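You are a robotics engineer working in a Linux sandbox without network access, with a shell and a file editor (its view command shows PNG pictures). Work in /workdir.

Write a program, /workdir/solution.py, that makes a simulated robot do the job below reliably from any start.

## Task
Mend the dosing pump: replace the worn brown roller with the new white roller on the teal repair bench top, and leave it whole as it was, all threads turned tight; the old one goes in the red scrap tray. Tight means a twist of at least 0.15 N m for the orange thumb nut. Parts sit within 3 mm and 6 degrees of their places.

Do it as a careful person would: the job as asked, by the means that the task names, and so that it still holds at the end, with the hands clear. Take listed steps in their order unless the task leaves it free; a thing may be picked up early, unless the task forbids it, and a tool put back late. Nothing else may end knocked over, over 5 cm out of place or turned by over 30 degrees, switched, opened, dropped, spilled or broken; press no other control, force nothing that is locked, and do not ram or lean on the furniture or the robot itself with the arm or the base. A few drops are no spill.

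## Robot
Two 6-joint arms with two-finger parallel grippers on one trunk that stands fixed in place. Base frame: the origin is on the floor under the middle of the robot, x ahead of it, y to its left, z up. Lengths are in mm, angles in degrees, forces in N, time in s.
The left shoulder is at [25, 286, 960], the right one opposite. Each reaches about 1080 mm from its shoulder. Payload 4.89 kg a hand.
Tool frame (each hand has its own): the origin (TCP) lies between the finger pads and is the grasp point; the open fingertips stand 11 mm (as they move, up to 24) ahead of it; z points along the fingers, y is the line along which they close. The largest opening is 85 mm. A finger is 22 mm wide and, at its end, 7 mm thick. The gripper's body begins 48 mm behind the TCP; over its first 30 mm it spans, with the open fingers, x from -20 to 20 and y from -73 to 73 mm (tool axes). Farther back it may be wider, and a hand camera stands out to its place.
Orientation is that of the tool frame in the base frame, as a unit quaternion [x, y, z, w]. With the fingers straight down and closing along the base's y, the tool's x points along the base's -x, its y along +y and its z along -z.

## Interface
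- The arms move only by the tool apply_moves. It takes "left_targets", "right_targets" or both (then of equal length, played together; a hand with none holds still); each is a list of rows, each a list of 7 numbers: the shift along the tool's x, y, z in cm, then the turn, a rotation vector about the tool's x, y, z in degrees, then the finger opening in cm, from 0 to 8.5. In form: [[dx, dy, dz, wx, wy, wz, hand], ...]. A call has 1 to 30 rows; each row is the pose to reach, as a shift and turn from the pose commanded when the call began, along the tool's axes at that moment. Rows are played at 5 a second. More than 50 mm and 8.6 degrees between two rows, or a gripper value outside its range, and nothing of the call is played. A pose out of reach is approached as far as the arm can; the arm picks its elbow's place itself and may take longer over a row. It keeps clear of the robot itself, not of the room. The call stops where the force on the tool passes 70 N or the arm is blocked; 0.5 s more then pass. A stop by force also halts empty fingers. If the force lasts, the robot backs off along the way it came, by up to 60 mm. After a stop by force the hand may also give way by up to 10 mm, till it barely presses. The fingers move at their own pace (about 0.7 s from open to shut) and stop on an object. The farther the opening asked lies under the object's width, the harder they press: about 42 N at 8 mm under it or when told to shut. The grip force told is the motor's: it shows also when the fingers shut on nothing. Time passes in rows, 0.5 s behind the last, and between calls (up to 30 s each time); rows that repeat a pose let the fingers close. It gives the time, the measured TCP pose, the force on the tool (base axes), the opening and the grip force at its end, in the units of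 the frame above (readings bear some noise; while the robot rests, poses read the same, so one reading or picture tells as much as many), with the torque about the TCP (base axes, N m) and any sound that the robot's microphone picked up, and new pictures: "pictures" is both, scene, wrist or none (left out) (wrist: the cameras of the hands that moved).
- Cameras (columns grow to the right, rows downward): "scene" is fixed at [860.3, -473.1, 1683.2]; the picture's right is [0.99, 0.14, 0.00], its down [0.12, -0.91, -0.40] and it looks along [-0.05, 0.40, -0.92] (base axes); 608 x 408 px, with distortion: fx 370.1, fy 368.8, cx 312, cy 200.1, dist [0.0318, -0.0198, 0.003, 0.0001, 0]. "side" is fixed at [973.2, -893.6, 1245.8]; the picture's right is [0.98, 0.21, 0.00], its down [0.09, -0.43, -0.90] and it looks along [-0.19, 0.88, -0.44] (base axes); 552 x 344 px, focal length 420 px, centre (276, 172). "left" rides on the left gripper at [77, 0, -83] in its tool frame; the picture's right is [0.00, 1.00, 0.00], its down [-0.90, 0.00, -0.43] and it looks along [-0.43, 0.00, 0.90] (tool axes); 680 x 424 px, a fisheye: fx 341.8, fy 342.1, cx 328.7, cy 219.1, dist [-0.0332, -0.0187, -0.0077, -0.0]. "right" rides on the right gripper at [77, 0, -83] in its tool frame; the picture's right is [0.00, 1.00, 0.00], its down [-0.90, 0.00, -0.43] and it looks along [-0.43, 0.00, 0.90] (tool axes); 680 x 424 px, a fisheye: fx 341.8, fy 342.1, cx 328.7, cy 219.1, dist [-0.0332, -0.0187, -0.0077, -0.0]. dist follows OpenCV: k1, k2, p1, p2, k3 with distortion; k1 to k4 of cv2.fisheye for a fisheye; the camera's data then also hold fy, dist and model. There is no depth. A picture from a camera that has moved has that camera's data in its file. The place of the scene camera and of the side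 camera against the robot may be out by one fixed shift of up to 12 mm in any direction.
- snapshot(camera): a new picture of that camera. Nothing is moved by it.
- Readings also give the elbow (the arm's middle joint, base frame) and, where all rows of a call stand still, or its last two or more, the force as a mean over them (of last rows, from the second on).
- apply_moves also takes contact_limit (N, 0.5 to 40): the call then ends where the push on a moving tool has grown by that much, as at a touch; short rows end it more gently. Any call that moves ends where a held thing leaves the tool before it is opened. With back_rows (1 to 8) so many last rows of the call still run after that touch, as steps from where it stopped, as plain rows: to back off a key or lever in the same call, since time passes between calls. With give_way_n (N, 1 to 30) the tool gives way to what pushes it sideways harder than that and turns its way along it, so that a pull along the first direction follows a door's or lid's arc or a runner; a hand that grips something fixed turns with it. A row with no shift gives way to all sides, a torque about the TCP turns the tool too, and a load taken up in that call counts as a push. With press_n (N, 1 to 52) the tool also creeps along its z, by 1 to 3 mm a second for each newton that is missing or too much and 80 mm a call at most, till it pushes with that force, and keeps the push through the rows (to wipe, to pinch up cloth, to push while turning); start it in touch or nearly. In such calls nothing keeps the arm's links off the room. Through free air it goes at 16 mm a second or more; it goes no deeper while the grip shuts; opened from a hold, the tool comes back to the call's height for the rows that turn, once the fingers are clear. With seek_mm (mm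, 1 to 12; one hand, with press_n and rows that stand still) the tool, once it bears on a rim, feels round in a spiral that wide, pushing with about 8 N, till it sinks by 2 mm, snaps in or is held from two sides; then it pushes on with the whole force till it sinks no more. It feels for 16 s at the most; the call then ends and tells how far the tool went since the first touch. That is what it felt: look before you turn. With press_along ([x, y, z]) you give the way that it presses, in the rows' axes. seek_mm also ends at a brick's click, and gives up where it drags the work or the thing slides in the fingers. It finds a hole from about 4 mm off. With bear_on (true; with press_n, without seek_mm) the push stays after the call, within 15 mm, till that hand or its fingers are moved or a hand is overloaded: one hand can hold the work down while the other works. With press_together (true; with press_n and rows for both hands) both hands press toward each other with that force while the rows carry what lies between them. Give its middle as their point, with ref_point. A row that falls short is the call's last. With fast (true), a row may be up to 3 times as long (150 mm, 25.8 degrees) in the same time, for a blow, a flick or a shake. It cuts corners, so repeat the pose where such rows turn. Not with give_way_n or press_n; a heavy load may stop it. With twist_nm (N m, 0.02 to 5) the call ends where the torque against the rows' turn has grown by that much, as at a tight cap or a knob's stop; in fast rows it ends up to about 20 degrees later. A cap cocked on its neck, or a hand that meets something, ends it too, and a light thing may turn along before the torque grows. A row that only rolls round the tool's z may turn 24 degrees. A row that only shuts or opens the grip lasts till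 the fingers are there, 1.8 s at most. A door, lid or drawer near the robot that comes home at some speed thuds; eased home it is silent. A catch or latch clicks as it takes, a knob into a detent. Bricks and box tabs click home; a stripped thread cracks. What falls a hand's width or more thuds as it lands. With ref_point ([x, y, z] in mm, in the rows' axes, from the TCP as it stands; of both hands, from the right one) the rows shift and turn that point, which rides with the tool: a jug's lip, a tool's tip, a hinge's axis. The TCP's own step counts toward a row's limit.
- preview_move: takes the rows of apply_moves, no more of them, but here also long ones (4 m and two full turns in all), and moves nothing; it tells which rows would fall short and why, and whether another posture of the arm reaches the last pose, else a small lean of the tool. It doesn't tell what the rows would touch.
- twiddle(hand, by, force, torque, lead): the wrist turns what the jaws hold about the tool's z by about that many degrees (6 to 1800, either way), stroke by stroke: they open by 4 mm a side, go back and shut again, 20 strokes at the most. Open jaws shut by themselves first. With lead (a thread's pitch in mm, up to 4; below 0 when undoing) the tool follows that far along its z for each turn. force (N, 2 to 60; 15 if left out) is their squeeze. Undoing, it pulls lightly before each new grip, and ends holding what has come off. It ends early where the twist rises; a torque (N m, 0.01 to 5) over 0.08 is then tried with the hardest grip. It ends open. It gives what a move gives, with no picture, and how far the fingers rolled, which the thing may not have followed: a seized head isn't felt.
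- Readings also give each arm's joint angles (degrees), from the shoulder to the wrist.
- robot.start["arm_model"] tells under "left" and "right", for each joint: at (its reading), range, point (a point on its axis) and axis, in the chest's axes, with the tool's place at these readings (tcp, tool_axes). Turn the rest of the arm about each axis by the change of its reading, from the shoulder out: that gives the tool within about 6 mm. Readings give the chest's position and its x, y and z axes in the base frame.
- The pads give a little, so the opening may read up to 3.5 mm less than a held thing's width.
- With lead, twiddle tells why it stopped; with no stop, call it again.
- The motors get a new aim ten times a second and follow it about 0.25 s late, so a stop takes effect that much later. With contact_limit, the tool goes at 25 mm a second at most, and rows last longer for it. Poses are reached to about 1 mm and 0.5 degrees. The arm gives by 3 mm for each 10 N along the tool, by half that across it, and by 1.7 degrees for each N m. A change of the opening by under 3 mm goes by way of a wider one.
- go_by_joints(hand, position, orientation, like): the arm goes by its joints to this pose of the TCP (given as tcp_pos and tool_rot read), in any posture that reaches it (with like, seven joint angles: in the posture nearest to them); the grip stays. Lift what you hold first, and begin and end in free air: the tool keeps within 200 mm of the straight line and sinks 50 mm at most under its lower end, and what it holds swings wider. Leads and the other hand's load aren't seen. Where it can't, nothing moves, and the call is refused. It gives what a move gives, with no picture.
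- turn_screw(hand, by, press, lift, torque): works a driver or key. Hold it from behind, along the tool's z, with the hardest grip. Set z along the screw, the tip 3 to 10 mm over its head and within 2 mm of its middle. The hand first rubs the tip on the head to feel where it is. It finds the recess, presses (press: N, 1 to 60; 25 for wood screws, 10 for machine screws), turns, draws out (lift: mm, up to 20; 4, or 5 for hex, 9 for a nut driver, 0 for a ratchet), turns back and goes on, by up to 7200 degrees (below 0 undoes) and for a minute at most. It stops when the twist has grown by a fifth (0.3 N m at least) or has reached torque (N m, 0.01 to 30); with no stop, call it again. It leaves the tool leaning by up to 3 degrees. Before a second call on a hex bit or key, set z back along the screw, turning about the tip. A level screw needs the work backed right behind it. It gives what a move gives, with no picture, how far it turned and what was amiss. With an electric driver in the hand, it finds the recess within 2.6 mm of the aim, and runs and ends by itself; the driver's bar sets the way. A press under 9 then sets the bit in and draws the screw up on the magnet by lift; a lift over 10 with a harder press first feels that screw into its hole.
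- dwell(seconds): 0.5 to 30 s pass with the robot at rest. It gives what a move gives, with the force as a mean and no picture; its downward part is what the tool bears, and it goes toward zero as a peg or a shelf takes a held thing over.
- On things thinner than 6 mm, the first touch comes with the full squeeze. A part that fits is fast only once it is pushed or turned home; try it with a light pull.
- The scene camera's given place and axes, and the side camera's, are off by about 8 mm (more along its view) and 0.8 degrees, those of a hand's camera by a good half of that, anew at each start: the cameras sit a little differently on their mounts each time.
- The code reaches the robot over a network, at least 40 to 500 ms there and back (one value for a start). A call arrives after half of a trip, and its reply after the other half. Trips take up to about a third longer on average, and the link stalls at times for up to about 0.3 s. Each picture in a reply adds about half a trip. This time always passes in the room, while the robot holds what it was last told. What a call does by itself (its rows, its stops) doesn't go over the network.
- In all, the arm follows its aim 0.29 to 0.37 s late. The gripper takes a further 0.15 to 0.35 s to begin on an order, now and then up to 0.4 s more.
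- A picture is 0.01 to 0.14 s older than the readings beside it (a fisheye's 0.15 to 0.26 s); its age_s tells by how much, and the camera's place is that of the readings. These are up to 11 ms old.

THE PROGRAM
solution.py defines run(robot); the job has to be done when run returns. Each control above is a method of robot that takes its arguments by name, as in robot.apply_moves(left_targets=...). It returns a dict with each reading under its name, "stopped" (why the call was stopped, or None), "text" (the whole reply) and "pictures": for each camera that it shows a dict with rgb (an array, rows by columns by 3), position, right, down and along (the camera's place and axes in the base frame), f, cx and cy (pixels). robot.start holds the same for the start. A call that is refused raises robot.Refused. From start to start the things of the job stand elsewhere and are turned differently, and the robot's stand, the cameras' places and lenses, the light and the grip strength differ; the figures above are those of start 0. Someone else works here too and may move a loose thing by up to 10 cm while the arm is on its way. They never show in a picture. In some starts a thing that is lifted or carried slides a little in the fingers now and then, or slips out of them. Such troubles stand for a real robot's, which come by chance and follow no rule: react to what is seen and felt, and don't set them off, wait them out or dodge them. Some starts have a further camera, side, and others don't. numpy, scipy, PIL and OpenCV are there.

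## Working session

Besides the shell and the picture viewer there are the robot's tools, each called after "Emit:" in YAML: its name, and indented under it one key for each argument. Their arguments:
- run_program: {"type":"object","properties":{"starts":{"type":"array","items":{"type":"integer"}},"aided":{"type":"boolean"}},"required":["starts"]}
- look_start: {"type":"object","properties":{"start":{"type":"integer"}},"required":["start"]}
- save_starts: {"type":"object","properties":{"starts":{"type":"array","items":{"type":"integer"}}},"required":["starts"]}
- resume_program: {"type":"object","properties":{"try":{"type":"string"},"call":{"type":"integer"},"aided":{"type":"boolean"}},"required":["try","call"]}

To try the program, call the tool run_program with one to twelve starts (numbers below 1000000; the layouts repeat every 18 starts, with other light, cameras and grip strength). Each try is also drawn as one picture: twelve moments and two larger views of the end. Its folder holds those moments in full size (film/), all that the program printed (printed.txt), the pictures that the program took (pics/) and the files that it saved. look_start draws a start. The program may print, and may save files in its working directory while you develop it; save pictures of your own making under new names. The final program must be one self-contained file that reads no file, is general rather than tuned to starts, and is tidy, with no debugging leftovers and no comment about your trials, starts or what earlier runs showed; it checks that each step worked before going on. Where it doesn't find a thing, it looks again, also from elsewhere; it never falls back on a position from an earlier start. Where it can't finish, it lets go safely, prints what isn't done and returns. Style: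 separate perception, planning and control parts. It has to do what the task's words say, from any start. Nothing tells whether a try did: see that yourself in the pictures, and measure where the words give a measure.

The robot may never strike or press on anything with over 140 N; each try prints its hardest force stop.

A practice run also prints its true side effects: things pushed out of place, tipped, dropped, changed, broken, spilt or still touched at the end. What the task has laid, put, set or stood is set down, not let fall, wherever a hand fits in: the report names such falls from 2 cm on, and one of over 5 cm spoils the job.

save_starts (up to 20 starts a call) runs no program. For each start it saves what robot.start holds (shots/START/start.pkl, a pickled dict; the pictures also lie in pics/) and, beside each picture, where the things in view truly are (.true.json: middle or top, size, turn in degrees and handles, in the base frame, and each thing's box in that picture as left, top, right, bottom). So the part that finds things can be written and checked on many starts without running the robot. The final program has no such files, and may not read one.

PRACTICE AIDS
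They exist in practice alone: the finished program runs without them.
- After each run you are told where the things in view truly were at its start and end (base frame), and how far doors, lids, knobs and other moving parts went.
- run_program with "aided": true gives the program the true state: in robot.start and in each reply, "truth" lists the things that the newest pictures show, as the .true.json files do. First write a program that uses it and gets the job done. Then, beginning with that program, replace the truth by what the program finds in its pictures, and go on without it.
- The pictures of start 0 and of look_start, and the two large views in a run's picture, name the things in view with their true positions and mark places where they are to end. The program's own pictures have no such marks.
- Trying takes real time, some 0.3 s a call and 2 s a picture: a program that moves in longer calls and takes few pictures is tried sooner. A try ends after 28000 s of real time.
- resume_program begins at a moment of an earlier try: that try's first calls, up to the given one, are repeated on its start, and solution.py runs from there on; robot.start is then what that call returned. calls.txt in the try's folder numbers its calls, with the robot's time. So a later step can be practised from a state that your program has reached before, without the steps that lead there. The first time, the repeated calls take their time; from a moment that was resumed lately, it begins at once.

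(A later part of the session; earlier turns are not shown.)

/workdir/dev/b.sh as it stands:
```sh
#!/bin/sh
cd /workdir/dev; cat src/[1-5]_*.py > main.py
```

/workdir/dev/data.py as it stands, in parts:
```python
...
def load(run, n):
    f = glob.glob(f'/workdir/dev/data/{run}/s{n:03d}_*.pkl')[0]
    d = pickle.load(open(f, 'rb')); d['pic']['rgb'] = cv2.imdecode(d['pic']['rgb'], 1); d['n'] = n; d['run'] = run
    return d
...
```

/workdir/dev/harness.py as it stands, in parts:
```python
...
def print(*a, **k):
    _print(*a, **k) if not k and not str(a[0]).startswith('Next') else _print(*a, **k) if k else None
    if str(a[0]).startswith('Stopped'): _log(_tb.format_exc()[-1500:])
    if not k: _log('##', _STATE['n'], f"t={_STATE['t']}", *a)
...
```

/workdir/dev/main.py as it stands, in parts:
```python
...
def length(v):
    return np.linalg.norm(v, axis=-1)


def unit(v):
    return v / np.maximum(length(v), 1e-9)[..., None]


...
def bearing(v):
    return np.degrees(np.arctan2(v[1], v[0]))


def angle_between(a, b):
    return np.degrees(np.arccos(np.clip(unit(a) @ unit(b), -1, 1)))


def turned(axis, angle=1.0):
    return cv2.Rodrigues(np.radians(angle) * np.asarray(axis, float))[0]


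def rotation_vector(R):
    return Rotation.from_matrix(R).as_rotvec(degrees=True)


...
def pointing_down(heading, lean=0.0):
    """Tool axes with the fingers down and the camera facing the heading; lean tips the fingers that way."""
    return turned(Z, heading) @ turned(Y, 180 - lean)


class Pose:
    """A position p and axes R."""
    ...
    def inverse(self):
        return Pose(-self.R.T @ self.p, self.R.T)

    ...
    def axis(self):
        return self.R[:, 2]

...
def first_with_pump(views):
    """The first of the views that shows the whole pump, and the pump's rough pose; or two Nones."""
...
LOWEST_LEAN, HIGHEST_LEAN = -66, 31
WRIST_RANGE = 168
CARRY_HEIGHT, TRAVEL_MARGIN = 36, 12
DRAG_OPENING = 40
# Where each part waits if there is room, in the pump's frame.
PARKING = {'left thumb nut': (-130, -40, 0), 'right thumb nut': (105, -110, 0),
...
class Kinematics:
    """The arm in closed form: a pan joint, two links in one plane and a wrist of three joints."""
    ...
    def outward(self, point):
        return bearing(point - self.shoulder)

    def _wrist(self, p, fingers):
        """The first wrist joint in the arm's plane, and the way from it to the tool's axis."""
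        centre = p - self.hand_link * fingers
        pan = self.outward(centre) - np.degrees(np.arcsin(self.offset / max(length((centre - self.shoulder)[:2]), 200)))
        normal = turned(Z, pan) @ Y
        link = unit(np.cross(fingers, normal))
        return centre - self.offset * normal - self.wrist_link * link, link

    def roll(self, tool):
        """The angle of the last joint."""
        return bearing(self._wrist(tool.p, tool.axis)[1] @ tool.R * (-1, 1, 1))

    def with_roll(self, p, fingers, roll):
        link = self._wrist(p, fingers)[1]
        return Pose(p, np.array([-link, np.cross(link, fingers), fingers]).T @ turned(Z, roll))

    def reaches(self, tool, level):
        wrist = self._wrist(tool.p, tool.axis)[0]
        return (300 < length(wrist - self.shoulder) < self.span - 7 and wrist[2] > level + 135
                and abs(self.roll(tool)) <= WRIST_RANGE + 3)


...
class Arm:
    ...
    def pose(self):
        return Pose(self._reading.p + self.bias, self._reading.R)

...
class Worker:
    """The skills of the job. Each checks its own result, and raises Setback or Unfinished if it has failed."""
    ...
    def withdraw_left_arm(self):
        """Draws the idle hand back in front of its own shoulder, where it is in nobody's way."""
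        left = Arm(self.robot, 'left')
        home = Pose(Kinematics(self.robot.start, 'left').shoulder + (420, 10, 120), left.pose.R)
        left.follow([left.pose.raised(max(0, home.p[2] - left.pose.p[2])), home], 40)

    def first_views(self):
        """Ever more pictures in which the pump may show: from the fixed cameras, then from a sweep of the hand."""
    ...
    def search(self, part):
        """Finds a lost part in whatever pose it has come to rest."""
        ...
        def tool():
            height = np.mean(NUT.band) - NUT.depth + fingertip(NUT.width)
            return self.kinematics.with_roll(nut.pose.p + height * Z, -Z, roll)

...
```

```bash
cd /workdir && cp dev/main_v6.py solution.py; cut -c1-52 runs/037_start0/printed.txt; sed -n 222,252p dev/src/1_shapes.py
```

```text
pitch 0 side 1 roll -168 first bad lean None every r
pitch 0 side 1 roll -90 first bad lean None every ro
pitch 0 side 1 roll 0 first bad lean None every row 
pitch 0 side -1 roll -168 first bad lean None every 
pitch 0 side -1 roll -135 first bad lean 57 right ha
pitch 0 side -1 roll -90 first bad lean 63 right han
pitch 0 side -1 roll -45 first bad lean None every r
pitch 0 side -1 roll 0 first bad lean None every row
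pitch 0 side -1 roll 45 first bad lean 57 right hand
pitch 0 side -1 roll 90 first bad lean 63 right hand
pitch 0 side -1 roll 135 first bad lean None every r
pitch 0 side -1 roll 168 first bad lean None every r
pitch -50 side 1 roll -168 first bad lean None every
pitch -50 side 1 roll -90 first bad lean None every 
pitch -50 side -1 roll -168 first bad lean 42 right 
pitch -50 side -1 roll -135 first bad lean 63 right 
pitch -50 side -1 roll -90 first bad lean 69 right h
pitch -50 side -1 roll 90 first bad lean 69 right ha
pitch -50 side -1 roll 135 first bad lean None every
pitch 50 side 1 roll -168 first bad lean 42 right ha
pitch 50 side 1 roll -90 first bad lean None every r
pitch 50 side -1 roll -168 first bad lean None every
pitch 50 side -1 roll -135 first bad lean 60 right h
pitch 50 side -1 roll -90 first bad lean 63 right ha
pitch 50 side -1 roll 90 first bad lean 63 right han
pitch 50 side -1 roll 135 first bad lean 72 right ha
             unseen=[*PUMP_DECK, *TUBE_ENDS, *TUBE_TRACK, *STUDS])
PIN_SOLIDS = [cylinder(2.5, 0, COVER_SEAT, pin[:2], corners=12) for pin in PINS]

FULL_OPENING = 85
PAD_HALF_WIDTH, PAD_LENGTH, PAD_THICKNESS = 11, 38, 7
HAND_CAMERA = np.array([77, 0, -83])


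def fingertip(opening):
    """How far the fingertips stand ahead of the TCP."""
    return float(np.interp(opening, (20, 26, 40, 56, 70, 85), (24, 23.7, 22.6, 19.9, 16.5, 11.3)))


@lru_cache(maxsize=None)
def finger_solids(opening):
    """The pads, the backs of the fingers and their links, in the tool frame."""
    tip, face = fingertip(opening), opening / 2
    root, back = tip - PAD_LENGTH, face + PAD_THICKNESS
    pad = block((-PAD_HALF_WIDTH, PAD_HALF_WIDTH), (face, back), (root, tip), step=4.5)
    spine = np.vstack([block((-7, 7), (back, back + 3), (tip - 5, tip - 5), step=5),
                       block((-8, 8), (back, back + 9), (root, root), step=5)])
    links = np.vstack([block((-17, 17), (face + 2, face + 34), (root - 2, root - 2), step=9),
                       block((-20, 20), (12, 73), (-80, -80), step=15)])
    return [side for solid in (pad, spine, links) for side in both_sides(solid, axis=1)]


PALM, CAMERA_BODY = block((-20, 20), (-73, 73), (-48, -48), step=14), block((55, 100), (-22, 22), (-110, -65), step=20)
WRIST = [cylinder(radius, z, z, corners=18) for radius, z in ((48, -80), (50, -130), (58, -185), (60, -240))]
HAND_BODY = np.vstack([PALM, CAMERA_BODY, *WRIST])
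```

```bash
cd /workdir/dev && python3 - <<'EOF'
p='src/3_planning.py'; s=open(p).read()
s=s.replace('''WRIST_RANGE = 168
''','''WRIST_RANGE = 168
# Leaning much farther than this out of the arm's plane, the open hand comes up against the arm's own wrist.
SIDEWAYS_LEAN = 40
''')
old=s[s.index('    def _wrist(self, p, fingers):'):s.index('    def roll(self, tool):')]
new='''    def _plane(self, p, fingers):
        """The wrist's centre, and the normal of the plane in which the arm then stands."""
        centre = p - self.hand_link * fingers
        pan = self.outward(centre) - np.degrees(np.arcsin(self.offset / max(length((centre - self.shoulder)[:2]), 200)))
        return centre, turned(Z, pan) @ Y

    def _wrist(self, p, fingers):
        """The first wrist joint in the arm's plane, and the way from it to the tool's axis."""
        centre, normal = self._plane(p, fingers)
        link = unit(np.cross(fingers, normal))
        return centre - self.offset * normal - self.wrist_link * link, link

'''
s=s.replace(old,new)
s=s.replace('''        wrist = self._wrist(tool.p, tool.axis)[0]
        return (300 < length(wrist - self.shoulder) < self.span - 7 and wrist[2] > level + 135
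                and abs(self.roll(tool)) <= WRIST_RANGE + 3)
''','''        wrist, normal = self._wrist(tool.p, tool.axis)[0], self._plane(tool.p, tool.axis)[1]
        return (300 < length(wrist - self.shoulder) < self.span - 7 and wrist[2] > level + 135
                and abs(90 - angle_between(tool.axis, normal)) <= SIDEWAYS_LEAN
                and abs(self.roll(tool)) <= WRIST_RANGE + 3)
''')
open(p,'w').write(s)
EOF
./b.sh
cat > probe4.py <<'EOF'


def run(robot):
    import re, pickle, time
    s = robot.start
    w = Worker(robot); w.withdraw_left_arm()
    first, rough = first_with_pump(w.first_views())
    arm, k = w.arm, w.kinematics
    level = rough.p[2]
    rng = np.random.default_rng(int(abs(rough.p[0] * 10 + rough.p[1])))
    out, t0 = [], time.time()
    while len(out) < 1200 and time.time() - t0 < 420:
        p = rough.p + np.r_[rng.uniform(-420, 420, 2), rng.uniform(15, 220)]
        if length((p - rough.p)[:2]) > 430: continue
        lean = rng.choice([0, 0, 12, 22, 31, -15, -30, -45, -60, -66])
        goal = Pose(p, pointing_down(rng.uniform(-180, 180), lean))
        if not k.reaches(goal, level): continue
        start = arm.pose
        roll, shift, tip = k.roll(start), goal.p - start.p, goal.axis - start.axis
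        turn = k.roll(goal) - roll
        poses = [k.with_roll(start.p + sh * shift, unit(start.axis + sh * tip), roll + sh * turn) for sh in np.linspace(0, 1, 6)[1:]]
        rows = [[*map(float, st.p / 10), *map(float, rotation_vector(st.R)), 8.5] for st in (arm.pose.inverse() * q for q in poses)]
        try: t = robot.preview_move(right_targets=rows)['text']
        except robot.Refused as e: t = 'REFUSED ' + str(e)
        out.append((goal.p, goal.R, lean, rows, t))
    pickle.dump(dict(out=out, pump=(rough.p, rough.R), start={a: b for a, b in s.items() if a != 'pictures'}), open('prev.pkl', 'wb'))
    print(len(out), 'poses;', sum('every row' not in o[-1] for o in out), 'short', rough.p.round())
EOF
cat main.py probe4.py > ../solution.py
python3 - <<'EOF'
import json,glob
for s in range(18):
    f=glob.glob(f'/workdir/shots/{s}/pics/*scene*.true.json')
    if not f: print(s,'none'); continue
    t=json.load(open(f[0])); t=t['things'] if isinstance(t,dict) else t
    print(s,[(x['centre'],x.get('yaw')) for x in t if 'dosing' in x['name']])
EOF
```

```text
0 []
1 []
2 []
3 []
4 []
5 [([903.0, -134.0, 783.0], -45.0)]
6 []
7 []
8 []
9 []
10 [([903.0, -134.0, 783.0], -45.0)]
11 []
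12 []
13 []
14 [([903.0, -134.0, 783.0], -45.0)]
15 []
16 []
17 []
```

Emit:
run_program:
  starts: [1,5,8,13]
  aided: true

```text
start 1: the program ran to its end; ended at 306 s after 1202 calls; force stops 0; side effects: none; picture: runs/038_start1/film.png
truly, at the start (base frame, mm): white roller middle [841.0, 35.0, 753.0], turned 56.0 degrees; white roller middle [881.0, -132.0, 786.0], turned -45.0 degrees; blue rotor disc middle [886.0, -151.0, 809.0], turned -45.0 degrees; clear pump cover middle [886.0, -151.0, 810.0], turned -45.0 degrees; orange thumb nut middle [846.0, -111.0, 822.0], turned -45.0 degrees; orange thumb nut middle [926.0, -190.0, 822.0], turned -45.0 degrees; worn brown roller middle [873.0, -164.0, 786.0], turned -45.0 degrees; scrap top [1056.0, -278.0, 744.0], turned -45.0 degrees
truly, at the end (base frame, mm): white roller middle [841.0, 35.0, 753.0], turned 56.0 degrees; white roller middle [881.0, -132.0, 786.0], turned -45.0 degrees; blue rotor disc middle [886.0, -151.0, 809.0], turned -45.0 degrees; clear pump cover middle [886.0, -151.0, 810.0], turned -45.0 degrees; orange thumb nut middle [846.0, -111.0, 822.0], turned -45.0 degrees; orange thumb nut middle [926.0, -190.0, 822.0], turned -45.0 degrees; worn brown roller middle [873.0, -164.0, 786.0], turned -45.0 degrees; scrap top [1056.0, -278.0, 744.0], turned -45.0 degrees
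1200 poses; 28 short [ 882. -156.  724.]

start 5: the program ran to its end; ended at 440 s after 1062 calls; force stops 0; side effects: none; picture: runs/038_start5/film.png
truly, at the start (base frame, mm): white roller middle [680.0, 11.0, 753.0], turned -110.0 degrees; white roller middle [881.0, -132.0, 786.0], turned -45.0 degrees; blue rotor disc middle [886.0, -151.0, 809.0], turned -45.0 degrees; clear pump cover middle [886.0, -151.0, 810.0], turned -45.0 degrees; orange thumb nut middle [846.0, -111.0, 822.0], turned -45.0 degrees; orange thumb nut middle [926.0, -190.0, 822.0], turned -45.0 degrees; worn brown roller middle [873.0, -164.0, 786.0], turned -45.0 degrees; scrap top [1056.0, -278.0, 744.0], turned -45.0 degrees; dosing pump middle [903.0, -134.0, 783.0], turned -45.0 degrees
truly, at the end (base frame, mm): white roller middle [680.0, 11.0, 753.0], turned -110.0 degrees; white roller middle [881.0, -132.0, 786.0], turned -45.0 degrees; blue rotor disc middle [886.0, -151.0, 809.0], turned -45.0 degrees; clear pump cover middle [886.0, -151.0, 810.0], turned -45.0 degrees; orange thumb nut middle [846.0, -111.0, 822.0], turned -45.0 degrees; orange thumb nut middle [926.0, -190.0, 822.0], turned -45.0 degrees; worn brown roller middle [873.0, -164.0, 786.0], turned -45.0 degrees; scrap top [1056.0, -278.0, 744.0], turned -45.0 degrees
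1060 poses; 24 short [ 903. -156.  715.]

start 8: the program ran to its end; ended at 460 s after 937 calls; force stops 0; side effects: none; picture: runs/038_start8/film.png
truly, at the start (base frame, mm): white roller middle [738.0, -116.0, 753.0], turned -123.0 degrees; blue rotor disc middle [886.0, -151.0, 809.0], turned -45.0 degrees; clear pump cover middle [886.0, -151.0, 810.0], turned -45.0 degrees; orange thumb nut middle [846.0, -111.0, 822.0], turned -45.0 degrees; orange thumb nut middle [926.0, -190.0, 822.0], turned -45.0 degrees; worn brown roller middle [873.0, -164.0, 786.0], turned -45.0 degrees; scrap top [1056.0, -278.0, 744.0], turned -45.0 degrees
truly, at the end (base frame, mm): white roller middle [738.0, -116.0, 753.0], turned -123.0 degrees; blue rotor disc middle [886.0, -151.0, 809.0], turned -45.0 degrees; clear pump cover middle [886.0, -151.0, 810.0], turned -45.0 degrees; orange thumb nut middle [846.0, -111.0, 822.0], turned -45.0 degrees; orange thumb nut middle [926.0, -190.0, 822.0], turned -45.0 degrees; worn brown roller middle [873.0, -164.0, 786.0], turned -45.0 degrees; scrap top [1056.0, -278.0, 744.0], turned -45.0 degrees
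935 poses; 19 short [ 880. -149.  739.]

start 13: the program ran to its end; ended at 132 s after 1202 calls; force stops 0; side effects: none; picture: runs/038_start13/film.png
truly, at the start (base frame, mm): white roller middle [744.0, -100.0, 753.0], turned 100.0 degrees; white roller middle [904.0, -156.0, 786.0], turned -45.0 degrees; blue rotor disc middle [886.0, -151.0, 809.0], turned -45.0 degrees; clear pump cover middle [886.0, -151.0, 810.0], turned -45.0 degrees; orange thumb nut middle [846.0, -111.0, 822.0], turned -45.0 degrees; orange thumb nut middle [926.0, -190.0, 822.0], turned -45.0 degrees; worn brown roller middle [873.0, -164.0, 786.0], turned -45.0 degrees; scrap top [1056.0, -278.0, 744.0], turned -45.0 degrees
truly, at the end (base frame, mm): white roller middle [744.0, -100.0, 753.0], turned 100.0 degrees; white roller middle [904.0, -156.0, 786.0], turned -45.0 degrees; blue rotor disc middle [886.0, -151.0, 809.0], turned -45.0 degrees; clear pump cover middle [886.0, -151.0, 810.0], turned -45.0 degrees; orange thumb nut middle [846.0, -111.0, 822.0], turned -45.0 degrees; orange thumb nut middle [926.0, -190.0, 822.0], turned -45.0 degrees; worn brown roller middle [873.0, -164.0, 786.0], turned -45.0 degrees; scrap top [1056.0, -278.0, 744.0], turned -45.0 degrees
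1200 poses; 26 short [ 865. -138.  734.]
```

```bash
cd /workdir/dev && cp main_v6.py ../solution.py && cat > z1.py <<'EOF'
import pickle,re,collections
from main import *
for s in (1,5,8,13):
    d=pickle.load(open(f'../runs/038_start{s}/prev.pkl','rb')); k=Kinematics(d['start'],'right')
    print('==',s,k.shoulder.round(), d['start']['chest position'], d['start']['left_tcp_pos'])
    for p,R,lean,rows,t in d['out']:
        if 'every row' in t: continue
        g=Pose(p,R); c,n=k._plane(p,g.axis)
        m=re.search(r'row [\d, ]+\(row \d+: ([^;]*);([^;]*)',t)
        if s in (1,5): print(p.round().astype(int).tolist(),'lean',lean,'side',round(90-angle_between(g.axis,n)),'roll',round(k.roll(g)),'pan',round(bearing(n)-90),'r',round(length(k._wrist(p,g.axis)[0]-k.shoulder)), t[28:120] if m else t[:100])
    print(collections.Counter((re.search(r'\(row \d+: ([^;]*);',o[-1]) or [0,o[-1][:40]])[1] for o in d['out']))
EOF
python3 z1.py
```

```text
== 1 [  60. -420.  960.] [-0.1, -0.0, 960.0] [536.1, 164.0, 1073.2]
[855, -20, 756] lean -45 side -15 roll -165 pan 22 r 662  row 5 (row 5: joint 6 at its end (1 is at the shoulder); short by 7.0 mm and 19.0 degrees; 
[808, -70, 834] lean 0 side 0 roll -167 pan 16 r 724  row 5 (row 5: joint 6 at its end (1 is at the shoulder); short by 5.0 mm and 18.0 degrees; 
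[679, 27, 794] lean 12 side 4 roll -159 pan 24 r 702  row 5 (row 5: joint 6 at its end (1 is at the shoulder); short by 9.0 mm and 26.0 degrees; 
[563, 62, 834] lean -30 side -12 roll -159 pan 37 r 494  row 5 (row 5: joint 6 at its end (1 is at the shoulder); short by 9.0 mm and 24.0 degrees; 
[615, -476, 792] lean -30 side 7 roll 167 pan -23 r 329  row 5 (row 5: joint 6 at its end (1 is at the shoulder); short by 3.0 mm and 16.0 degrees; 
[620, 158, 779] lean -30 side -8 roll -166 pan 39 r 595  row 5 (row 5: joint 6 at its end (1 is at the shoulder); short by 7.0 mm and 17.0 degrees; 
[576, 23, 934] lean -45 side -21 roll -157 pan 37 r 462  row 5 (row 5: joint 6 at its end (1 is at the shoulder); short by 7.0 mm and 25.0 degrees; 
[625, -435, 810] lean 0 side 0 roll 167 pan -15 r 458  row 5 (row 5: joint 6 at its end (1 is at the shoulder); short by 3.0 mm and 18.0 degrees; 
[706, 162, 909] lean -15 side -3 roll -167 pan 34 r 721  row 5 (row 5: joint 6 at its end (1 is at the shoulder); short by 6.0 mm and 16.0 degrees; 
[694, -493, 879] lean 31 side -7 roll 168 pan -16 r 688  row 5 (row 5: joint 6 at its end (1 is at the shoulder); short by 4.0 mm and 18.0 degrees; 
[767, -12, 775] lean -15 side -4 roll -166 pan 22 r 650  row 5 (row 5: joint 6 at its end (1 is at the shoulder); short by 6.0 mm and 18.0 degrees; 
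[655, 176, 894] lean 0 side 0 roll -152 pan 36 r 752  row 5 (row 5: joint 6 at its end (1 is at the shoulder); short by 11.0 mm and 32.0 degrees;
[703, 194, 883] lean 0 side 0 roll -166 pan 35 r 797  row 5 (row 5: joint 6 at its end (1 is at the shoulder); short by 8.0 mm and 18.0 degrees; 
[605, -113, 836] lean 0 side 0 roll -167 pan 17 r 524  row 5 (row 5: joint 6 at its end (1 is at the shoulder); short by 4.0 mm and 18.0 degrees; 
[524, 81, 740] lean 12 side 4 roll -163 pan 35 r 618  row 5 (row 5: joint 6 at its end (1 is at the shoulder); short by 8.0 mm and 22.0 degrees; 
[683, 39, 869] lean -45 side -21 roll -158 pan 33 r 549  row 5 (row 5: joint 6 at its end (1 is at the shoulder); short by 8.0 mm and 25.0 degrees; 
[697, 163, 856] lean 12 side 6 roll -151 pan 32 r 808  row 5 (row 5: joint 6 at its end (1 is at the shoulder); short by 12.0 mm and 34.0 degrees;
[519, 58, 881] lean 12 side 2 roll -170 pan 34 r 625  row 5 (row 5: joint 6 at its end (1 is at the shoulder); short by 5.0 mm and 14.0 degrees; 
[567, 15, 861] lean -60 side -32 roll -158 pan 40 r 449  row 5 (row 5: joint 6 at its end (1 is at the shoulder); short by 7.0 mm and 24.0 degrees; 
[692, 159, 937] lean -15 side -8 roll -150 pan 36 r 726  row 5 (row 5: joint 6 at its end (1 is at the shoulder); short by 11.0 mm and 33.0 degrees;
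[876, 38, 806] lean -15 side -3 roll -168 pan 22 r 772  row 5 (row 5: joint 6 at its end (1 is at the shoulder); short by 6.0 mm and 17.0 degrees; 
[581, -7, 880] lean -45 side -11 roll -169 pan 31 r 423  row 5 (row 5: joint 6 at its end (1 is at the shoulder); short by 4.0 mm and 15.0 degrees; 
[856, 62, 774] lean -15 side -4 roll -165 pan 24 r 767  row 5 (row 5: joint 6 at its end (1 is at the shoulder); short by 8.0 mm and 20.0 degrees; 
[984, -563, 837] lean -30 side 9 roll 164 pan -19 r 718  row 5 (row 5: joint 6 at its end (1 is at the shoulder); short by 6.0 mm and 20.0 degrees; 
[520, -100, 935] lean 0 side 0 roll -164 pan 21 r 495  row 5 (row 5: joint 6 at its end (1 is at the shoulder); short by 4.0 mm and 20.0 degrees; 
[477, -132, 893] lean -30 side -7 roll -168 pan 23 r 305  row 5 (row 5: joint 6 at its end (1 is at the shoulder); short by 3.0 mm and 14.0 degrees; 
[569, -400, 847] lean 0 side 0 roll 170 pan -13 r 412  row 5 (row 5: joint 6 at its end (1 is at the shoulder); short by 2.0 mm and 15.0 degrees; 
[606, 31, 800] lean -15 side -2 roll -171 pan 30 r 541  row 5 (row 5: joint 6 at its end (1 is at the shoulder); short by 5.0 mm and 13.0 degrees; 
Counter({'every row is in reach': 1172, 'joint 6 at its end (1 is at the shoulder)': 28})
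== 5 [  60. -420.  960.] [-0.1, 0.0, 960.0] [626.2, 96.8, 1031.8]
[778, 27, 760] lean 0 side 0 roll -161 pan 23 r 737  row 5 (row 5: joint 6 at its end (1 is at the shoulder); short by 9.0 mm and 24.0 degrees; 
[827, -117, 770] lean 22 side 4 roll -170 pan 11 r 810  row 5 (row 5: joint 6 at its end (1 is at the shoulder); short by 5.0 mm and 15.0 degrees; 
[740, -89, 844] lean 0 side 0 roll -165 pan 16 r 656  row 5 (row 5: joint 6 at its end (1 is at the shoulder); short by 6.0 mm and 19.0 degrees; 
[747, 61, 851] lean -30 side -11 roll -160 pan 29 r 636  row 5 (row 5: joint 6 at its end (1 is at the shoulder); short by 8.0 mm and 23.0 degrees; 
[606, -6, 914] lean 22 side 8 roll -159 pan 23 r 688  row 5 (row 5: joint 6 at its end (1 is at the shoulder); short by 7.0 mm and 26.0 degrees; 
[900, 60, 744] lean -30 side -9 roll -163 pan 24 r 763  row 5 (row 5: joint 6 at its end (1 is at the shoulder); short by 8.0 mm and 20.0 degrees; 
[666, 144, 776] lean 22 side 7 roll -163 pan 32 r 807  row 5 (row 5: joint 6 at its end (1 is at the shoulder); short by 9.0 mm and 23.0 degrees; 
[635, -80, 788] lean -15 side -3 roll -167 pan 20 r 501  row 5 (row 5: joint 6 at its end (1 is at the shoulder); short by 5.0 mm and 17.0 degrees; 
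[726, 105, 739] lean -30 side -6 roll -169 pan 31 r 639  row 5 (row 5: joint 6 at its end (1 is at the shoulder); short by 6.0 mm and 15.0 degrees; 
[731, 110, 888] lean 0 side 0 roll -157 pan 29 r 764  row 5 (row 5: joint 6 at its end (1 is at the shoulder); short by 10.0 mm and 27.0 degrees;
[834, -117, 891] lean -15 side -3 roll -170 pan 13 r 678  row 5 (row 5: joint 6 at its end (1 is at the shoulder); short by 4.0 mm and 14.0 degrees; 
[634, 119, 843] lean 0 side 0 roll -158 pan 33 r 688  row 5 (row 5: joint 6 at its end (1 is at the shoulder); short by 10.0 mm and 26.0 degrees;
[739, 196, 783] lean -30 side -6 roll -169 pan 35 r 706  row 5 (row 5: joint 6 at its end (1 is at the shoulder); short by 6.0 mm and 15.0 degrees; 
[609, 122, 763] lean -30 side -11 roll -161 pan 38 r 566  row 5 (row 5: joint 6 at its end (1 is at the shoulder); short by 8.0 mm and 22.0 degrees; 
[621, 31, 860] lean -30 side -13 roll -156 pan 33 r 524  row 5 (row 5: joint 6 at its end (1 is at the shoulder); short by 9.0 mm and 27.0 degrees; 
[665, 192, 732] lean 0 side 0 roll -166 pan 36 r 750  row 5 (row 5: joint 6 at its end (1 is at the shoulder); short by 8.0 mm and 19.0 degrees; 
[781, 10, 833] lean -15 side -4 roll -163 pan 23 r 680  row 5 (row 5: joint 6 at its end (1 is at the shoulder); short by 7.0 mm and 21.0 degrees; 
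[570, -1, 766] lean -45 side -21 roll -157 pan 35 r 444  row 5 (row 5: joint 6 at its end (1 is at the shoulder); short by 8.0 mm and 25.0 degrees; 
[862, 203, 863] lean -45 side -15 roll -165 pan 34 r 780  row 5 (row 5: joint 6 at its end (1 is at the shoulder); short by 8.0 mm and 19.0 degrees; 
[1012, -9, 888] lean -45 side -10 roll -170 pan 18 r 796  row 5 (row 5: joint 3 at its end (1 is at the shoulder); short by 88.0 mm and 227.0 degrees
[672, 58, 753] lean -45 side -22 roll -156 pan 35 r 564  row 5 (row 5: joint 6 at its end (1 is at the shoulder); short by 10.0 mm and 27.0 degrees;
[577, 34, 931] lean 0 side 0 roll -155 pan 30 r 613  row 5 (row 5: joint 6 at its end (1 is at the shoulder); short by 8.0 mm and 29.0 degrees; 
[619, 106, 841] lean 0 side 0 roll -151 pan 33 r 667  row 5 (row 5: joint 6 at its end (1 is at the shoulder); short by 11.0 mm and 33.0 degrees;
[698, 121, 862] lean 0 side 0 roll -169 pan 31 r 740  row 5 (row 5: joint 6 at its end (1 is at the shoulder); short by 6.0 mm and 16.0 degrees; 
Counter({'every row is in reach': 1036, 'joint 6 at its end (1 is at the shoulder)': 23, 'joint 3 at its end (1 is at the shoulder)': 1})
== 8 [  60. -420.  960.] [0.0, 0.2, 959.9] [534.4, 169.3, 1015.4]
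Counter({'every row is in reach': 916, 'joint 6 at its end (1 is at the shoulder)': 19})
== 13 [  60. -420.  960.] [0.0, -0.1, 959.9] [650.1, 192.3, 1005.8]
Counter({'every row is in reach': 1174, 'joint 6 at its end (1 is at the shoulder)': 26})
```

```bash
cd /workdir/dev && cat >> z1.py <<'EOF'
n=f=0
for s in (1,5,8,13):
    for p,R,lean,rows,t in pickle.load(open(f'../runs/038_start{s}/prev.pkl','rb'))['out']:
        if 'every row' in t: continue
        r=np.array(rows)[:,3:]; n+=1; f+= length(np.diff(r,axis=0)).max()>200
print('short',n,'of which the probe rows wrap past 180 deg',f)
EOF
python3 z1.py | tail -1; ls; sed -n 1,60p fake.py
```

```text
short 97 of which the probe rows wrap past 180 deg 97
__pycache__
a.py
b.sh
cal.pkl
cal.py
cal2.pkl
core.py
d4014.pkl
data
data.py
drill.py
drill2.py
e1.py
e2.py
e3.py
e4.py
e5.py
e6.py
ed.py
exp6.py
exp7.py
exp8.py
f0.log
f8.log
fake.py
fake_all.log
fk2.py
harness.py
inject.py
lib0.py
m0.png
m1.png
main.py
main_v3.py
main_v4.py
main_v5.py
main_v6.py
main_v7.py
mk.sh
mode_CD.py
mode_COVER.py
mode_DISC.py
mode_DISC2.py
mode_DISC3.py
mode_NR.py
mode_ROLLER.py
mode_WHITE.py
mont.py
nutlog.py
p1.py
p2.py
p3.py
probe1.py
probe2.py
probe3.py
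probe4.py
solution_final_v5.py
src
src_v1
src_v2
src_v3
src_v4
src_v5
src_v6
src_v7
summ.py
t1.py
t2.py
t3.py
t4.py
t5.py
t6.py
t7.py
t8.py
u1.py
u2.py
u3.py
u4.py
u5.py
u6.py
u7.py
u8.py
u9.py
v1.py
vis.py
w1.py
w2.py
w3.py
w4.py
w5.py
w6.py
w7.py
x1.py
x2.py
x2a.log
x2b.log
x3.py
x3a.log
x3b.log
x4.py
x5.py
x6.py
x7.py
x8.py
x9.py
y1.py
y2.py
y3.py
y4.py
y5.py
y6.py
y7.py
y7a.log
y7b.log
y8.py
y9.py
z1.py
z2.py
z3.py
z4.py
"""Kinematic stand-in for the simulator: finds logic errors only."""
import pickle, json, glob, sys, time, numpy as np, cv2
import main
from main import *
CAMERA_ON_HAND = Pose((74.5, 1, -76.5), np.array([Y, (-0.9025, 0, -0.4307), (-0.4307, 0, 0.9025)]).T)
class Refused(Exception): pass
TEAL=(85,165,165)
class Obj:
    def __init__(s,name,shape,pose,col): s.name,s.shape,s.pose,s.col=name,shape,pose,col; s.rise=None
class Fake:
    Refused=Refused
    def __init__(s,n,seed=0,drops=(),verbose=False):
        s.rng=np.random.default_rng(seed); s.verbose=verbose
        s.start=st=pickle.load(open(f'/workdir/shots/{n}/start.pkl','rb'))
        th=json.load(open(glob.glob(f'/workdir/shots/{n}/pics/*scene.true.json')[0]))['things']
        c=[x for x in th if x['name']=='blue rotor disc'][0]['centre']
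        s.pump=P=Pose([c[0],c[1],740],turned(Z,-45))
        t=[x for x in th if x['name']=='scrap'][0]; s.tray=Pose([*t['top'][:2],740],turned(Z,t['yaw']))
        w=[x for x in th if x['name']=='white roller' and x['centre'][2]<770][0]['centre']
        O=(240,140,50); W=(225,225,225)
        s.objs=[Obj('nut',NUT,P*Pose((k*56,0,74)),O) for k in (-1,1)]+[Obj('cover',COVER,P*Pose(65*Z),(130,150,155)),Obj('disc',DISC,P*Pose(59*Z),(50,80,190)),
            Obj('worn',ROLLER,P*Pose(PINS[0]+33*Z),(110,70,30)),Obj('w1',ROLLER,P*Pose(PINS[1]+33*Z),W),Obj('w2',ROLLER,P*Pose(PINS[2]+33*Z),W),Obj('white',ROLLER,Pose([w[0],w[1],740]),W)]
        for o in s.objs[:2]: o.rise=-20/360
        s.tool={k:Pose(st[k+'_tcp_pos'],Rotation.from_quat(st[k+'_tool_rot']).as_matrix()) for k in ('left','right')}
        s.kin=Kinematics(st,'right'); s.roll=st['right_joint angles'][-1]
        s.width=85.; s.load=None; s.t=0; s.calls=0; s.pics=0; s.mount=s.rng.normal(0,1,6)*[3,3,3,.3,.3,.3]; s.drops=list(drops); s.lifts=0; s.carried=0; s.warn={}; s.seeks=0
    def W(s,k):
        s.warn[k]=s.warn.get(k,0)+1
        if s.warn[k]==1: print('   !!',k,'call',s.calls,np.round(s.tool['right'].p))
    def reply(s,stopped=None):
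        r={'stopped':stopped,'text':'','t':s.t}
        for k,T in s.tool.items():
            r[k+'_tcp_pos']=np.round(T.p,1).tolist(); r[k+'_tool_rot']=np.round(Rotation.from_matrix(T.R).as_quat(),3).tolist()
            r[k+'_width']=s.width if k=='right' else 85; r[k+'_joint angles']=[0]*6+[s.roll]; r[k+'_contact_force']=[0,0,0]; r[k+'_grasp_force']=0
            r[k+'_torque']=[0,0,s.torque()+s.rng.normal(0,.03)]
        return r
    def torque(s): return max(0,-s.load.rise*360*.013) if s.load and s.load.rise is not None else 0
    def dwell(s,seconds): s.t+=seconds; s.calls+=1; return s.reply()
    def seats(s,o):
        P=s.pump
        if o.shape is NUT: return [(P*Pose((k*56,0,80))).p for k in (-1,1)]
        if o.shape is COVER: return [(P*Pose(65*Z)).p]
        if o.shape is DISC: return [(P*Pose(59*Z)).p]
        return [(P*Pose(PINS[0]+33*Z)).p]
    def ground(s,pts,skip=()):
        """height of true world under points"""
        h=np.full(len(pts),740.)
        sol=[s.pump.apply(x) for x in PUMP.bulk+PIN_SOLIDS]+[s.tray.apply(x) for x in TRAY_BULK]+[o.pose.apply(x) for o in s.objs if o not in skip for x in o.shape.bulk]
        lo,hi=pts.min(0),pts.max(0)
        for x in sol:
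            if (x[:,:2].max(0)<lo[:2]).any() or (x[:,:2].min(0)>hi[:2]).any() or x[:,2].max()<lo[2]-3: continue
            H=x[cv2.convexHull(x[:,:2].astype(np.float32),returnPoints=False)[:,0],:2]
            nrm=unit((np.roll(H,-1,0)-H)[:,::-1]*(1,-1)); ins=(pts[:,:2]@nrm.T-(H*nrm).sum(1)).max(1)<0
            h[ins]=np.maximum(h[ins],x[:,2].max())
        return h
    def pen(s,T,tol=.9):
        """penetration of hand and load"""
        near=[o for o in s.objs if o is s.load]
        pts=T.apply(np.vstack([*finger_solids(round(s.width)),HAND_BODY])); d=(s.ground(pts,near)-pts[:,2]).max()
        o=s.load
```

```bash
cd /workdir/dev && sed -n 140,222p src/1_shapes.py; sed -n 252,300p src/1_shapes.py; grep -n "^class \|^def \|    def " src/2_perception.py
```

```text
ORANGE, BROWN = Colour((11, 42), 0.3, 35, (1, 0, -1)), Colour((12, 40), 0.35, 15, (0, 1, -1))
BLUE, RED = Colour((205, 250), 0.33, 25, (0, -1, 1)), Colour((-20, 11), 0.5, 40, (1, -1, 0))
YELLOW, TEAL = Colour((46, 72), 0.45, 90), Colour((146, 200), 0.22, 25)
PALE, NOT_TEAL = Colour(brightness=55, contrast=(1, -0.4, -0.3)), Colour(contrast=(1, -0.5, -0.4))


@dataclass(frozen=True, eq=False)
class Shape:
    """A thing as a union of convex solids, in a frame at the middle of its foot."""
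    colour: Colour
    solids: list            # what shows in its outline
    holes: list = ()        # rims of the openings that show from above
    holes_below: list = ()  # and of those that show from below
    faint: list = ()        # solids that show in some light only
    unseen: list = ()       # further solids that take up room
    symmetry: int = 0       # the turn about z that brings it onto itself; 0 if it is round
    reversible: bool = False
    width: float = 0        # between the fingers
    band: tuple = (0, 0)    # the heights between which the fingers hold it
    depth: float = 0        # how far the fingertips like to pass the middle of that band
    entry: float = 0        # how far above its seat it meets its pins

    @cached_property
    def bulk(self):
        return [*self.solids, *self.faint, *self.unseen]

    @cached_property
    def points(self):
        return np.vstack(self.bulk)

    @cached_property
    def middle(self):
        return (self.points.min(0) + self.points.max(0)) / 2

    @cached_property
    def radius(self):
        return length(self.points - self.middle).max()


# The pump's frame lies on the bench under the rotor, x along the row of studs and y toward the motor housing.
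STUD_X, PIN_RADIUS, PIN_ANGLES = 56, 18.9, (-90, 30, 150)
PINS = [turned(Z, angle) @ X * PIN_RADIUS for angle in PIN_ANGLES]
ROLLER_SEAT, DISC_SEAT, COVER_SEAT, NUT_SEAT = 33, 59, 65, 74
NUT_TOP, THREAD_PITCH, THREAD_LENGTH = 14, 1.0, 6.0
LABEL = np.array([38.7, 84.3, 51.4])

NUT = Shape(ORANGE, [cylinder(13, 5.3, NUT_TOP), cylinder(8, 0, 6)],
            holes=[cylinder(6, 15, 15)], holes_below=[cylinder(3.2, 0, 0)],
            width=26, band=(5.3, NUT_TOP), depth=6, entry=12)
COVER = Shape(PALE, [block((-68, 68), (-28, 28), (0, 9), step=12)], symmetry=180, reversible=True,
              width=56, band=(0, 9), depth=2.5, entry=21)
# Points round the cover's edge, from its middle, each with its way outward.
COVER_RIM = np.array([((x, side * 28, 0), side * Y) for side in (-1, 1) for x in np.linspace(-60, 60, 11)]
                     + [((side * 68, y, 0), side * X) for side in (-1, 1) for y in np.linspace(-21, 21, 5)])
# The clear cover draws what lies behind it by that share toward a grey, given in parts of the bench's colour.
HAZE_SHARE, HAZE_GREY = 0.62, np.array([1.38, 0.89, 0.95])
PLATE_RADIUS, PLATE_TOP, KNOB_HEIGHT = 27, 6, 14
KNOB_TOP = PLATE_TOP + KNOB_HEIGHT
DISC = Shape(BLUE, [cylinder(PLATE_RADIUS, PLATE_TOP - 1, PLATE_TOP), cylinder(8, PLATE_TOP, KNOB_TOP)],
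             holes=[cylinder(2.85, PLATE_TOP, PLATE_TOP, pin[:2], corners=16) for pin in PINS],
             faint=[cylinder(PLATE_RADIUS, 0, PLATE_TOP)], symmetry=120, width=17, band=(7, 19), depth=4.5, entry=6)
# The same disc standing on its knob, when it can only be held by its rim.
UPTURNED_DISC = replace(DISC, solids=[cylinder(PLATE_RADIUS, KNOB_TOP - 1, KNOB_TOP)],
                        holes=[hole + KNOB_HEIGHT * Z for hole in DISC.holes],
                        faint=[cylinder(PLATE_RADIUS, KNOB_HEIGHT, KNOB_TOP)], unseen=[cylinder(8, 0, KNOB_HEIGHT)],
                        width=2 * PLATE_RADIUS, band=(KNOB_HEIGHT, KNOB_TOP))
ROLLER = Shape(PALE, [cylinder(9.85, 0, 26.2)], holes=[cylinder(3, 26, 26)], holes_below=[cylinder(3, 0, 0)],
               reversible=True, width=19.5, band=(0, 26), depth=3, entry=32)
TRAY = Shape(RED, [rounded_block((-65, 65), (-50, 50), (0, 26), 3)], symmetry=180)
TRAY_FLOOR = 4
TRAY_BULK = [block((-65, 65), (-50, 50), (0, TRAY_FLOOR)), *both_sides(block((61, 65), (-50, 50), (0, 26))),
             *both_sides(block((-65, 65), (46, 50), (0, 26)), axis=1)]
PUMP_DECK = [block((-68, 68), (-47, 56), (0, 28)), cylinder(28, 0, ROLLER_SEAT)]
TUBE_ENDS = [*both_sides(block((27.5, 35), (-68, 0), (0, 49))), *both_sides(block((26, 37), (-50, -41), (0, 51)))]
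TUBE_TRACK = [np.vstack([block((28, 45), (0, 0), (0, 54)) @ turned(Z, angle).T for angle in (first, first + 20)])
              for first in range(0, 180, 20)]
STUDS = both_sides(cylinder(3, 0, 86, (STUD_X, 0), corners=12))
PUMP = Shape(NOT_TEAL,
             [rounded_block((-75.4, 75.4), (-60.5, 112.5), (2.5, 22), 4),
              rounded_block((-75.4, 75.4), (56.3, 112.5), (10, 51), 3.8),
              *both_sides(rounded_block((46, 66), (-28, 28), (20, COVER_SEAT), 1.7))],
             unseen=[*PUMP_DECK, *TUBE_ENDS, *TUBE_TRACK, *STUDS])

@dataclass(eq=False)
class Thing:
    name: str
    shape: Shape
    pose: Pose = None       # None while it is in the hand or its place isn't known
    seat: Pose = None       # where it belongs, in the pump's frame
    mounted: bool = False   # it sits on its pins and moves with the pump
    rise: float = 0         # how far above its seat it sits there
    last_seen: Pose = None  # where to begin looking when it is lost

    @property
    def place(self):
        return self.seat.raised(self.rise)

    @property
    def middle(self):
        return self.pose.apply(self.shape.middle)

    def lose(self, last_seen):
        self.last_seen, self.pose, self.mounted = last_seen, None, False


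13:class View:
16:    def __init__(self, picture, mount=np.zeros(6), fingers=()):
28:    def remount(self, mount):
31:    def pixels(self, points):
47:    def rays(self, pixels):
56:    def sight(self, pixel):
60:    def at_height(self, pixel, z):
64:    def scale(self, point):
68:    def sample(self, image, points):
74:    def silhouette(self, solids):
80:    def mask(self, colour):
86:    def hsv(self):
90:    def bench_colour(self):
93:    def _classify(self, colour):
96:        def within(limits):
110:    def edges(self, colour):
117:    def _border(self, region, contrast):
126:        def sampled(image):
137:    def blobs(self, colour):
144:def outline_distance(shape, pose, view, rays):
151:    def flattened(points):
155:    def outside(solid):
170:def edges_near(shape, pose, view, gate, most=300):
181:def robust_solve(residuals, start, softness, rounds=7):
195:def fit(shape, pose, views, moves=LEVEL_MOVES, gates=(12, 3)):
205:def match(shape, pose, view):
222:def support(shape, pose, views):
228:def best_fit(shape, guesses, views, moves=LEVEL_MOVES, gates=(30, 10, 3)):
233:def spot_pump(view):
254:def first_with_pump(views):
263:def calibrate(views, pump, whole):
265:    def unpack(x):
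271:    def residuals(x):
283:def reading_bias(looks):
294:def sightings(shape, view, level, known):
310:def crossing(views, pixels):
317:def any_pose(shape, middle, views):
330:def knob_contrast(disc, views):
337:def which_way_up(disc, views):
346:def haziness(view, middles, axes, gap):
360:def cover_on_pump(pump, views):
362:    def poses(x):
378:def in_hand(shape, held, tool, view):
387:def brown_on_top(view, pose):
393:class Bench:
397:    def __init__(self, pump):
404:    def add_view(self, view):
409:    def footprint(self, solid):
412:    def account_for(self, thing):
418:    def near_bare(self, point):
421:    def strange_heights(self):
431:class Scene:
434:    def __init__(self, pump):
448:    def place_pump(self, pose):
454:    def mount(self, part, rise=0.0):
458:    def note_found(self, part, pose):
468:    def seat_of(self, part):
471:    def pump_outline(self):
476:    def solids(self, things):
480:    def over_pump(self, point, margin=0):
484:    def in_tray(self, point):
487:    def plausible(self, point):
496:    def track_pump(self, view):
506:    def find_pump(self, view):
517:    def find_tray(self, view):
527:    def measure_rotor(self, view):
538:    def identify_worn_roller(self, view):
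548:    def confirm(self, part, view):
556:    def shows_seated(self, part, view):
561:    def shows_in_tray(self, part, view):
567:    def sightings(self, part, view):
573:    def spots(self, part, view):
577:    def recognise(self, part, views):
591:    def _at_rest(self, shape, pose, views):
```

```bash
cd /workdir/dev && sed -n 393,625p src/2_perception.py
```

```text
class Bench:
    """The bench top around the pump: its level, and which ground has been seen to be bare."""
    SIZE, CELL = 1300, 4

    def __init__(self, pump):
        self.level = pump.p[2]
        self.corner = pump.p[:2] - self.SIZE / 2
        count = self.SIZE // self.CELL
        self.cells = self.corner + (np.indices((count, count))[::-1].reshape(2, -1).T + 0.5) * self.CELL
        self.bare = np.zeros((count, count), bool)

    def add_view(self, view):
        points = np.c_[self.cells, np.full(len(self.cells), self.level)]
        steep = unit(points - view.pose.p)[:, 2] < -0.35
        self.bare |= (steep & view.sample(ndimage.binary_erosion(view.mask(TEAL)), points)).reshape(self.bare.shape)

    def footprint(self, solid):
        return cv2.convexHull(np.round(solid[:, :2] - self.corner).astype(np.int32))

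    def account_for(self, thing):
        """The ground under a known thing, and the little that it hides, holds nothing else."""
        canvas = np.zeros(self.bare.shape, np.uint8)
        cv2.fillConvexPoly(canvas, self.footprint(thing.pose.apply(thing.shape.points)) // self.CELL, 1)
        self.bare |= ndimage.binary_dilation(canvas, iterations=4)

    def near_bare(self, point):
        return self.bare.ravel()[length(self.cells - point[:2]) < 45].any()

    def strange_heights(self):
        """Ground that never showed bare may hold something that rises steeply from its edge."""
        bare = ndimage.binary_closing(self.bare, iterations=2)
        top = np.full(bare.shape, 120, np.float32)
        if bare.any():
            cv2.fillConvexPoly(top, cv2.convexHull(cv2.findNonZero(bare.astype(np.uint8))), 270)
        heights = np.minimum(2.5 * self.CELL * ndimage.distance_transform_edt(~bare), top).astype(np.float32)
        return self.level + cv2.resize(heights, (self.SIZE, self.SIZE), interpolation=cv2.INTER_NEAREST)


class Scene:
    """The things of the job and what is known of their places."""

    def __init__(self, pump):
        self.pump, self.bench = Thing('pump', PUMP), Bench(pump)
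        self.tray, self.new_roller = Thing('scrap tray', TRAY), Thing('white roller', ROLLER)
        self.nuts = [Thing(f'{name} thumb nut', NUT, seat=Pose((side * STUD_X, 0, NUT_SEAT)), mounted=True)
                     for name, side in (('left', -1), ('right', 1))]
        self.cover = Thing('cover', COVER, seat=Pose(COVER_SEAT * Z), mounted=True)
        self.disc = Thing('rotor disc', DISC, seat=Pose(DISC_SEAT * Z), mounted=True)
        self.rollers = [Thing('roller', ROLLER, seat=Pose(pin + ROLLER_SEAT * Z), mounted=True) for pin in PINS]
        self.worn_roller = None
        self.parts = [*self.nuts, self.cover, self.disc, *self.rollers, self.new_roller]
        self.place_pump(pump)

    # Keeping the books

    def place_pump(self, pose):
        self.pump.pose = pose
        for part in self.parts:
            if part.mounted:
                part.pose = pose * part.place

    def mount(self, part, rise=0.0):
        part.mounted, part.rise = True, rise
        self.place_pump(self.pump.pose)

    def note_found(self, part, pose):
        """Takes a part's new pose, turned as little as its symmetry allows. On its own pins it counts as mounted."""
        alike = [pose.spun(spin) for spin in range(0, 360, part.shape.symmetry or 360)]
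        part.pose = max(alike, key=lambda rival: rival.R[:, 0] @ part.last_seen.R[:, 0])
        if part.seat and pose.tilt < 10 and part.shape is not UPTURNED_DISC:
            x, y, z = pose.p - self.seat_of(part).p
            play = THREAD_LENGTH if part.shape is NUT else 0
            if np.hypot(x, y) < 5 and -3 < z < play + 3:
                self.mount(part, np.clip(z, 0, play))

    def seat_of(self, part):
        return self.pump.pose * part.seat

    def pump_outline(self):
        """The pump's shape together with the outer parts mounted on it."""
        mounted = [part for part in (*self.nuts, self.cover) if part.mounted]
        return Shape(PUMP.colour, PUMP.solids + [part.place.apply(s) for part in mounted for s in part.shape.solids])

    def solids(self, things):
        return [thing.pose.apply(solid) for thing in things if thing.pose
                for solid in (TRAY_BULK if thing is self.tray else thing.shape.bulk)]

    def over_pump(self, point, margin=0):
        local = self.pump.pose.inverse().apply(point)[:2]
        return ((local > PUMP.points.min(0)[:2] - margin) & (local < PUMP.points.max(0)[:2] + margin)).all()

    def in_tray(self, point):
        return (np.abs(self.tray.pose.inverse().apply(point)[:2]) < (61, 46)).all()

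    def plausible(self, point):
        """Whether a part could rest at that point, as against a drawing of one on something upright."""
        height = point[2] - self.bench.level
        if self.over_pump(point, 30):
            return -30 < height < 115
        return -30 < height < 40 and self.bench.near_bare(point)

    # Reading pictures: each reading is True if it has succeeded

    def track_pump(self, view):
        """Follows the pump in a close view, as long as it is about where it was."""
        shape, old = self.pump_outline(), self.pump.pose
        rivals = [fit(shape, old, [view], gates=gates) for gates in ((4, 2.5), (14, 6, 2.5))]
        new = max(rivals, key=lambda pose: support(shape, pose, [view]))
        if support(shape, new, [view]) < 180:
            return False
        self.place_pump(old.toward(new, 0.6) if length(new.p - old.p) < 0.8 else new)
        return True

    def find_pump(self, view):
        """Finds the pump again by its label, in a view from high up."""
        shape, old = self.pump_outline(), self.pump.pose
        labels = [view.at_height(pixel, old.p[2] + LABEL[2]) for pixel, _ in view.blobs(YELLOW)[:4]]
        attitudes = [old.spun(spin).R for spin in range(0, 360, 20)]
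        pose = best_fit(shape, [old, *(Pose(label - R @ LABEL, R) for label in labels for R in attitudes)], [view])
        if match(shape, pose, view) < FAIR_MATCH:
            return False
        self.place_pump(pose)
        return True

    def find_tray(self, view):
        found = sightings(TRAY, view, self.bench.level, [])
        middles = [view.at_height(pixel, self.bench.level + 13) - 13 * Z for pixel in found]
        guesses = [Pose(middle, turned(Z, yaw)) for middle in middles for yaw in (0, 45, 90, 135)]
        pose = best_fit(TRAY, guesses, [view]) if guesses else None
        if pose is None or match(TRAY, pose, view) < 0.6:
            return False
        self.tray.pose = pose
        return True

    def measure_rotor(self, view):
        """Reads the rotor's angle from the holes in its disc."""
        old = self.disc.pose
        pose = best_fit(DISC, [old.spun(spin) for spin in range(0, DISC.symmetry, 15)], [view], gates=(8, 3))
        if match(DISC, pose, view) < FAIR_MATCH or length(pose.p - old.p) > 3:
            return False
        for part in (self.disc, *self.rollers):
            part.seat = Pose().spun(wrapped(pose.yaw - old.yaw, DISC.symmetry)) * part.seat
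        self.place_pump(self.pump.pose)
        return True

    def identify_worn_roller(self, view):
        """Picks out the brown roller and notes its own hue, by which it is told from the beige tube."""
        worn = max(self.rollers, key=lambda roller: len(brown_on_top(view, roller.pose)))
        hues = brown_on_top(view, worn.pose)
        if len(hues) < 12:
            return False
        worn.shape = replace(ROLLER, colour=replace(BROWN, hues=(BROWN.hues[0], float(np.median(hues)) + 6)))
        worn.name, self.worn_roller, self.new_roller.seat = 'worn roller', worn, worn.seat
        return True

    def confirm(self, part, view):
        """Refines the place of a loose part, as long as it is about where it was."""
        pose = fit(part.shape, part.pose, [view])
        if length(pose.p - part.pose.p) > 5 or match(part.shape, pose, view) < GOOD_MATCH:
            return False
        part.pose = pose
        return True

    def shows_seated(self, part, view):
        seat = self.seat_of(part)
        pose = fit(part.shape, seat, [view], np.diag([0.4, 0.4, 5, 0, 0, 0])[:3])
        return match(part.shape, pose, view) >= FAIR_MATCH and pose.p[2] <= seat.p[2] + 2.5

    def shows_in_tray(self, part, view):
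        self.find_tray(view)
        return any(self.in_tray(point) for point in self.spots(part, view))

    # Finding a part that may be anywhere

    def sightings(self, part, view):
        """Pixels of patches that may be the part and aren't explained by other things."""
        others = [thing for thing in (self.pump, *self.parts)
                  if thing is not part and thing.shape.colour.resembles(part.shape.colour)]
        return sightings(part.shape, view, self.bench.level, self.solids(others))

    def spots(self, part, view):
        """Where those patches are if they are on the bench."""
        return [view.at_height(pixel, self.bench.level + 13) for pixel in self.sightings(part, view)]

    def recognise(self, part, views):
        """The part's pose from two views, or None."""
        shape = DISC if part is self.disc else part.shape
        pairs = itertools.product(*(self.sightings(part, view) for view in views))
        crossings = sorted((crossing(views, pair) for pair in pairs), key=lambda found: found[1])
        for middle, miss in [found for found in crossings if self.plausible(found[0])][:4]:
            if miss < 3 + shape.radius / 4:
                pose = any_pose(shape, middle, views)
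                if np.mean([match(shape, pose, view) for view in views]) > FAIR_MATCH:
                    if shape is DISC:
                        part.shape, pose = which_way_up(pose, views)
                    return self._at_rest(part.shape, pose, views)
        return cover_on_pump(self.pump.pose, views) if part is self.cover else None

    def _at_rest(self, shape, pose, views):
        """A part that seems to stand or lie flat does so exactly, and one that seems to be on the bench is on it."""
        on_bench = abs(pose.apply(shape.points)[:, 2].min() - self.bench.level) < 4
        excess = wrapped(pose.tilt, 90)
        if abs(excess) > (10 if on_bench else 4):
            return pose
        R = turned(unit(np.cross(pose.axis, Z)), excess) @ pose.R
        pose = Pose(pose.apply(shape.middle) - R @ shape.middle, R)
        if on_bench:
            pose = pose.raised(self.bench.level - pose.apply(shape.points)[:, 2].min())
        return fit(shape, pose, views)
```

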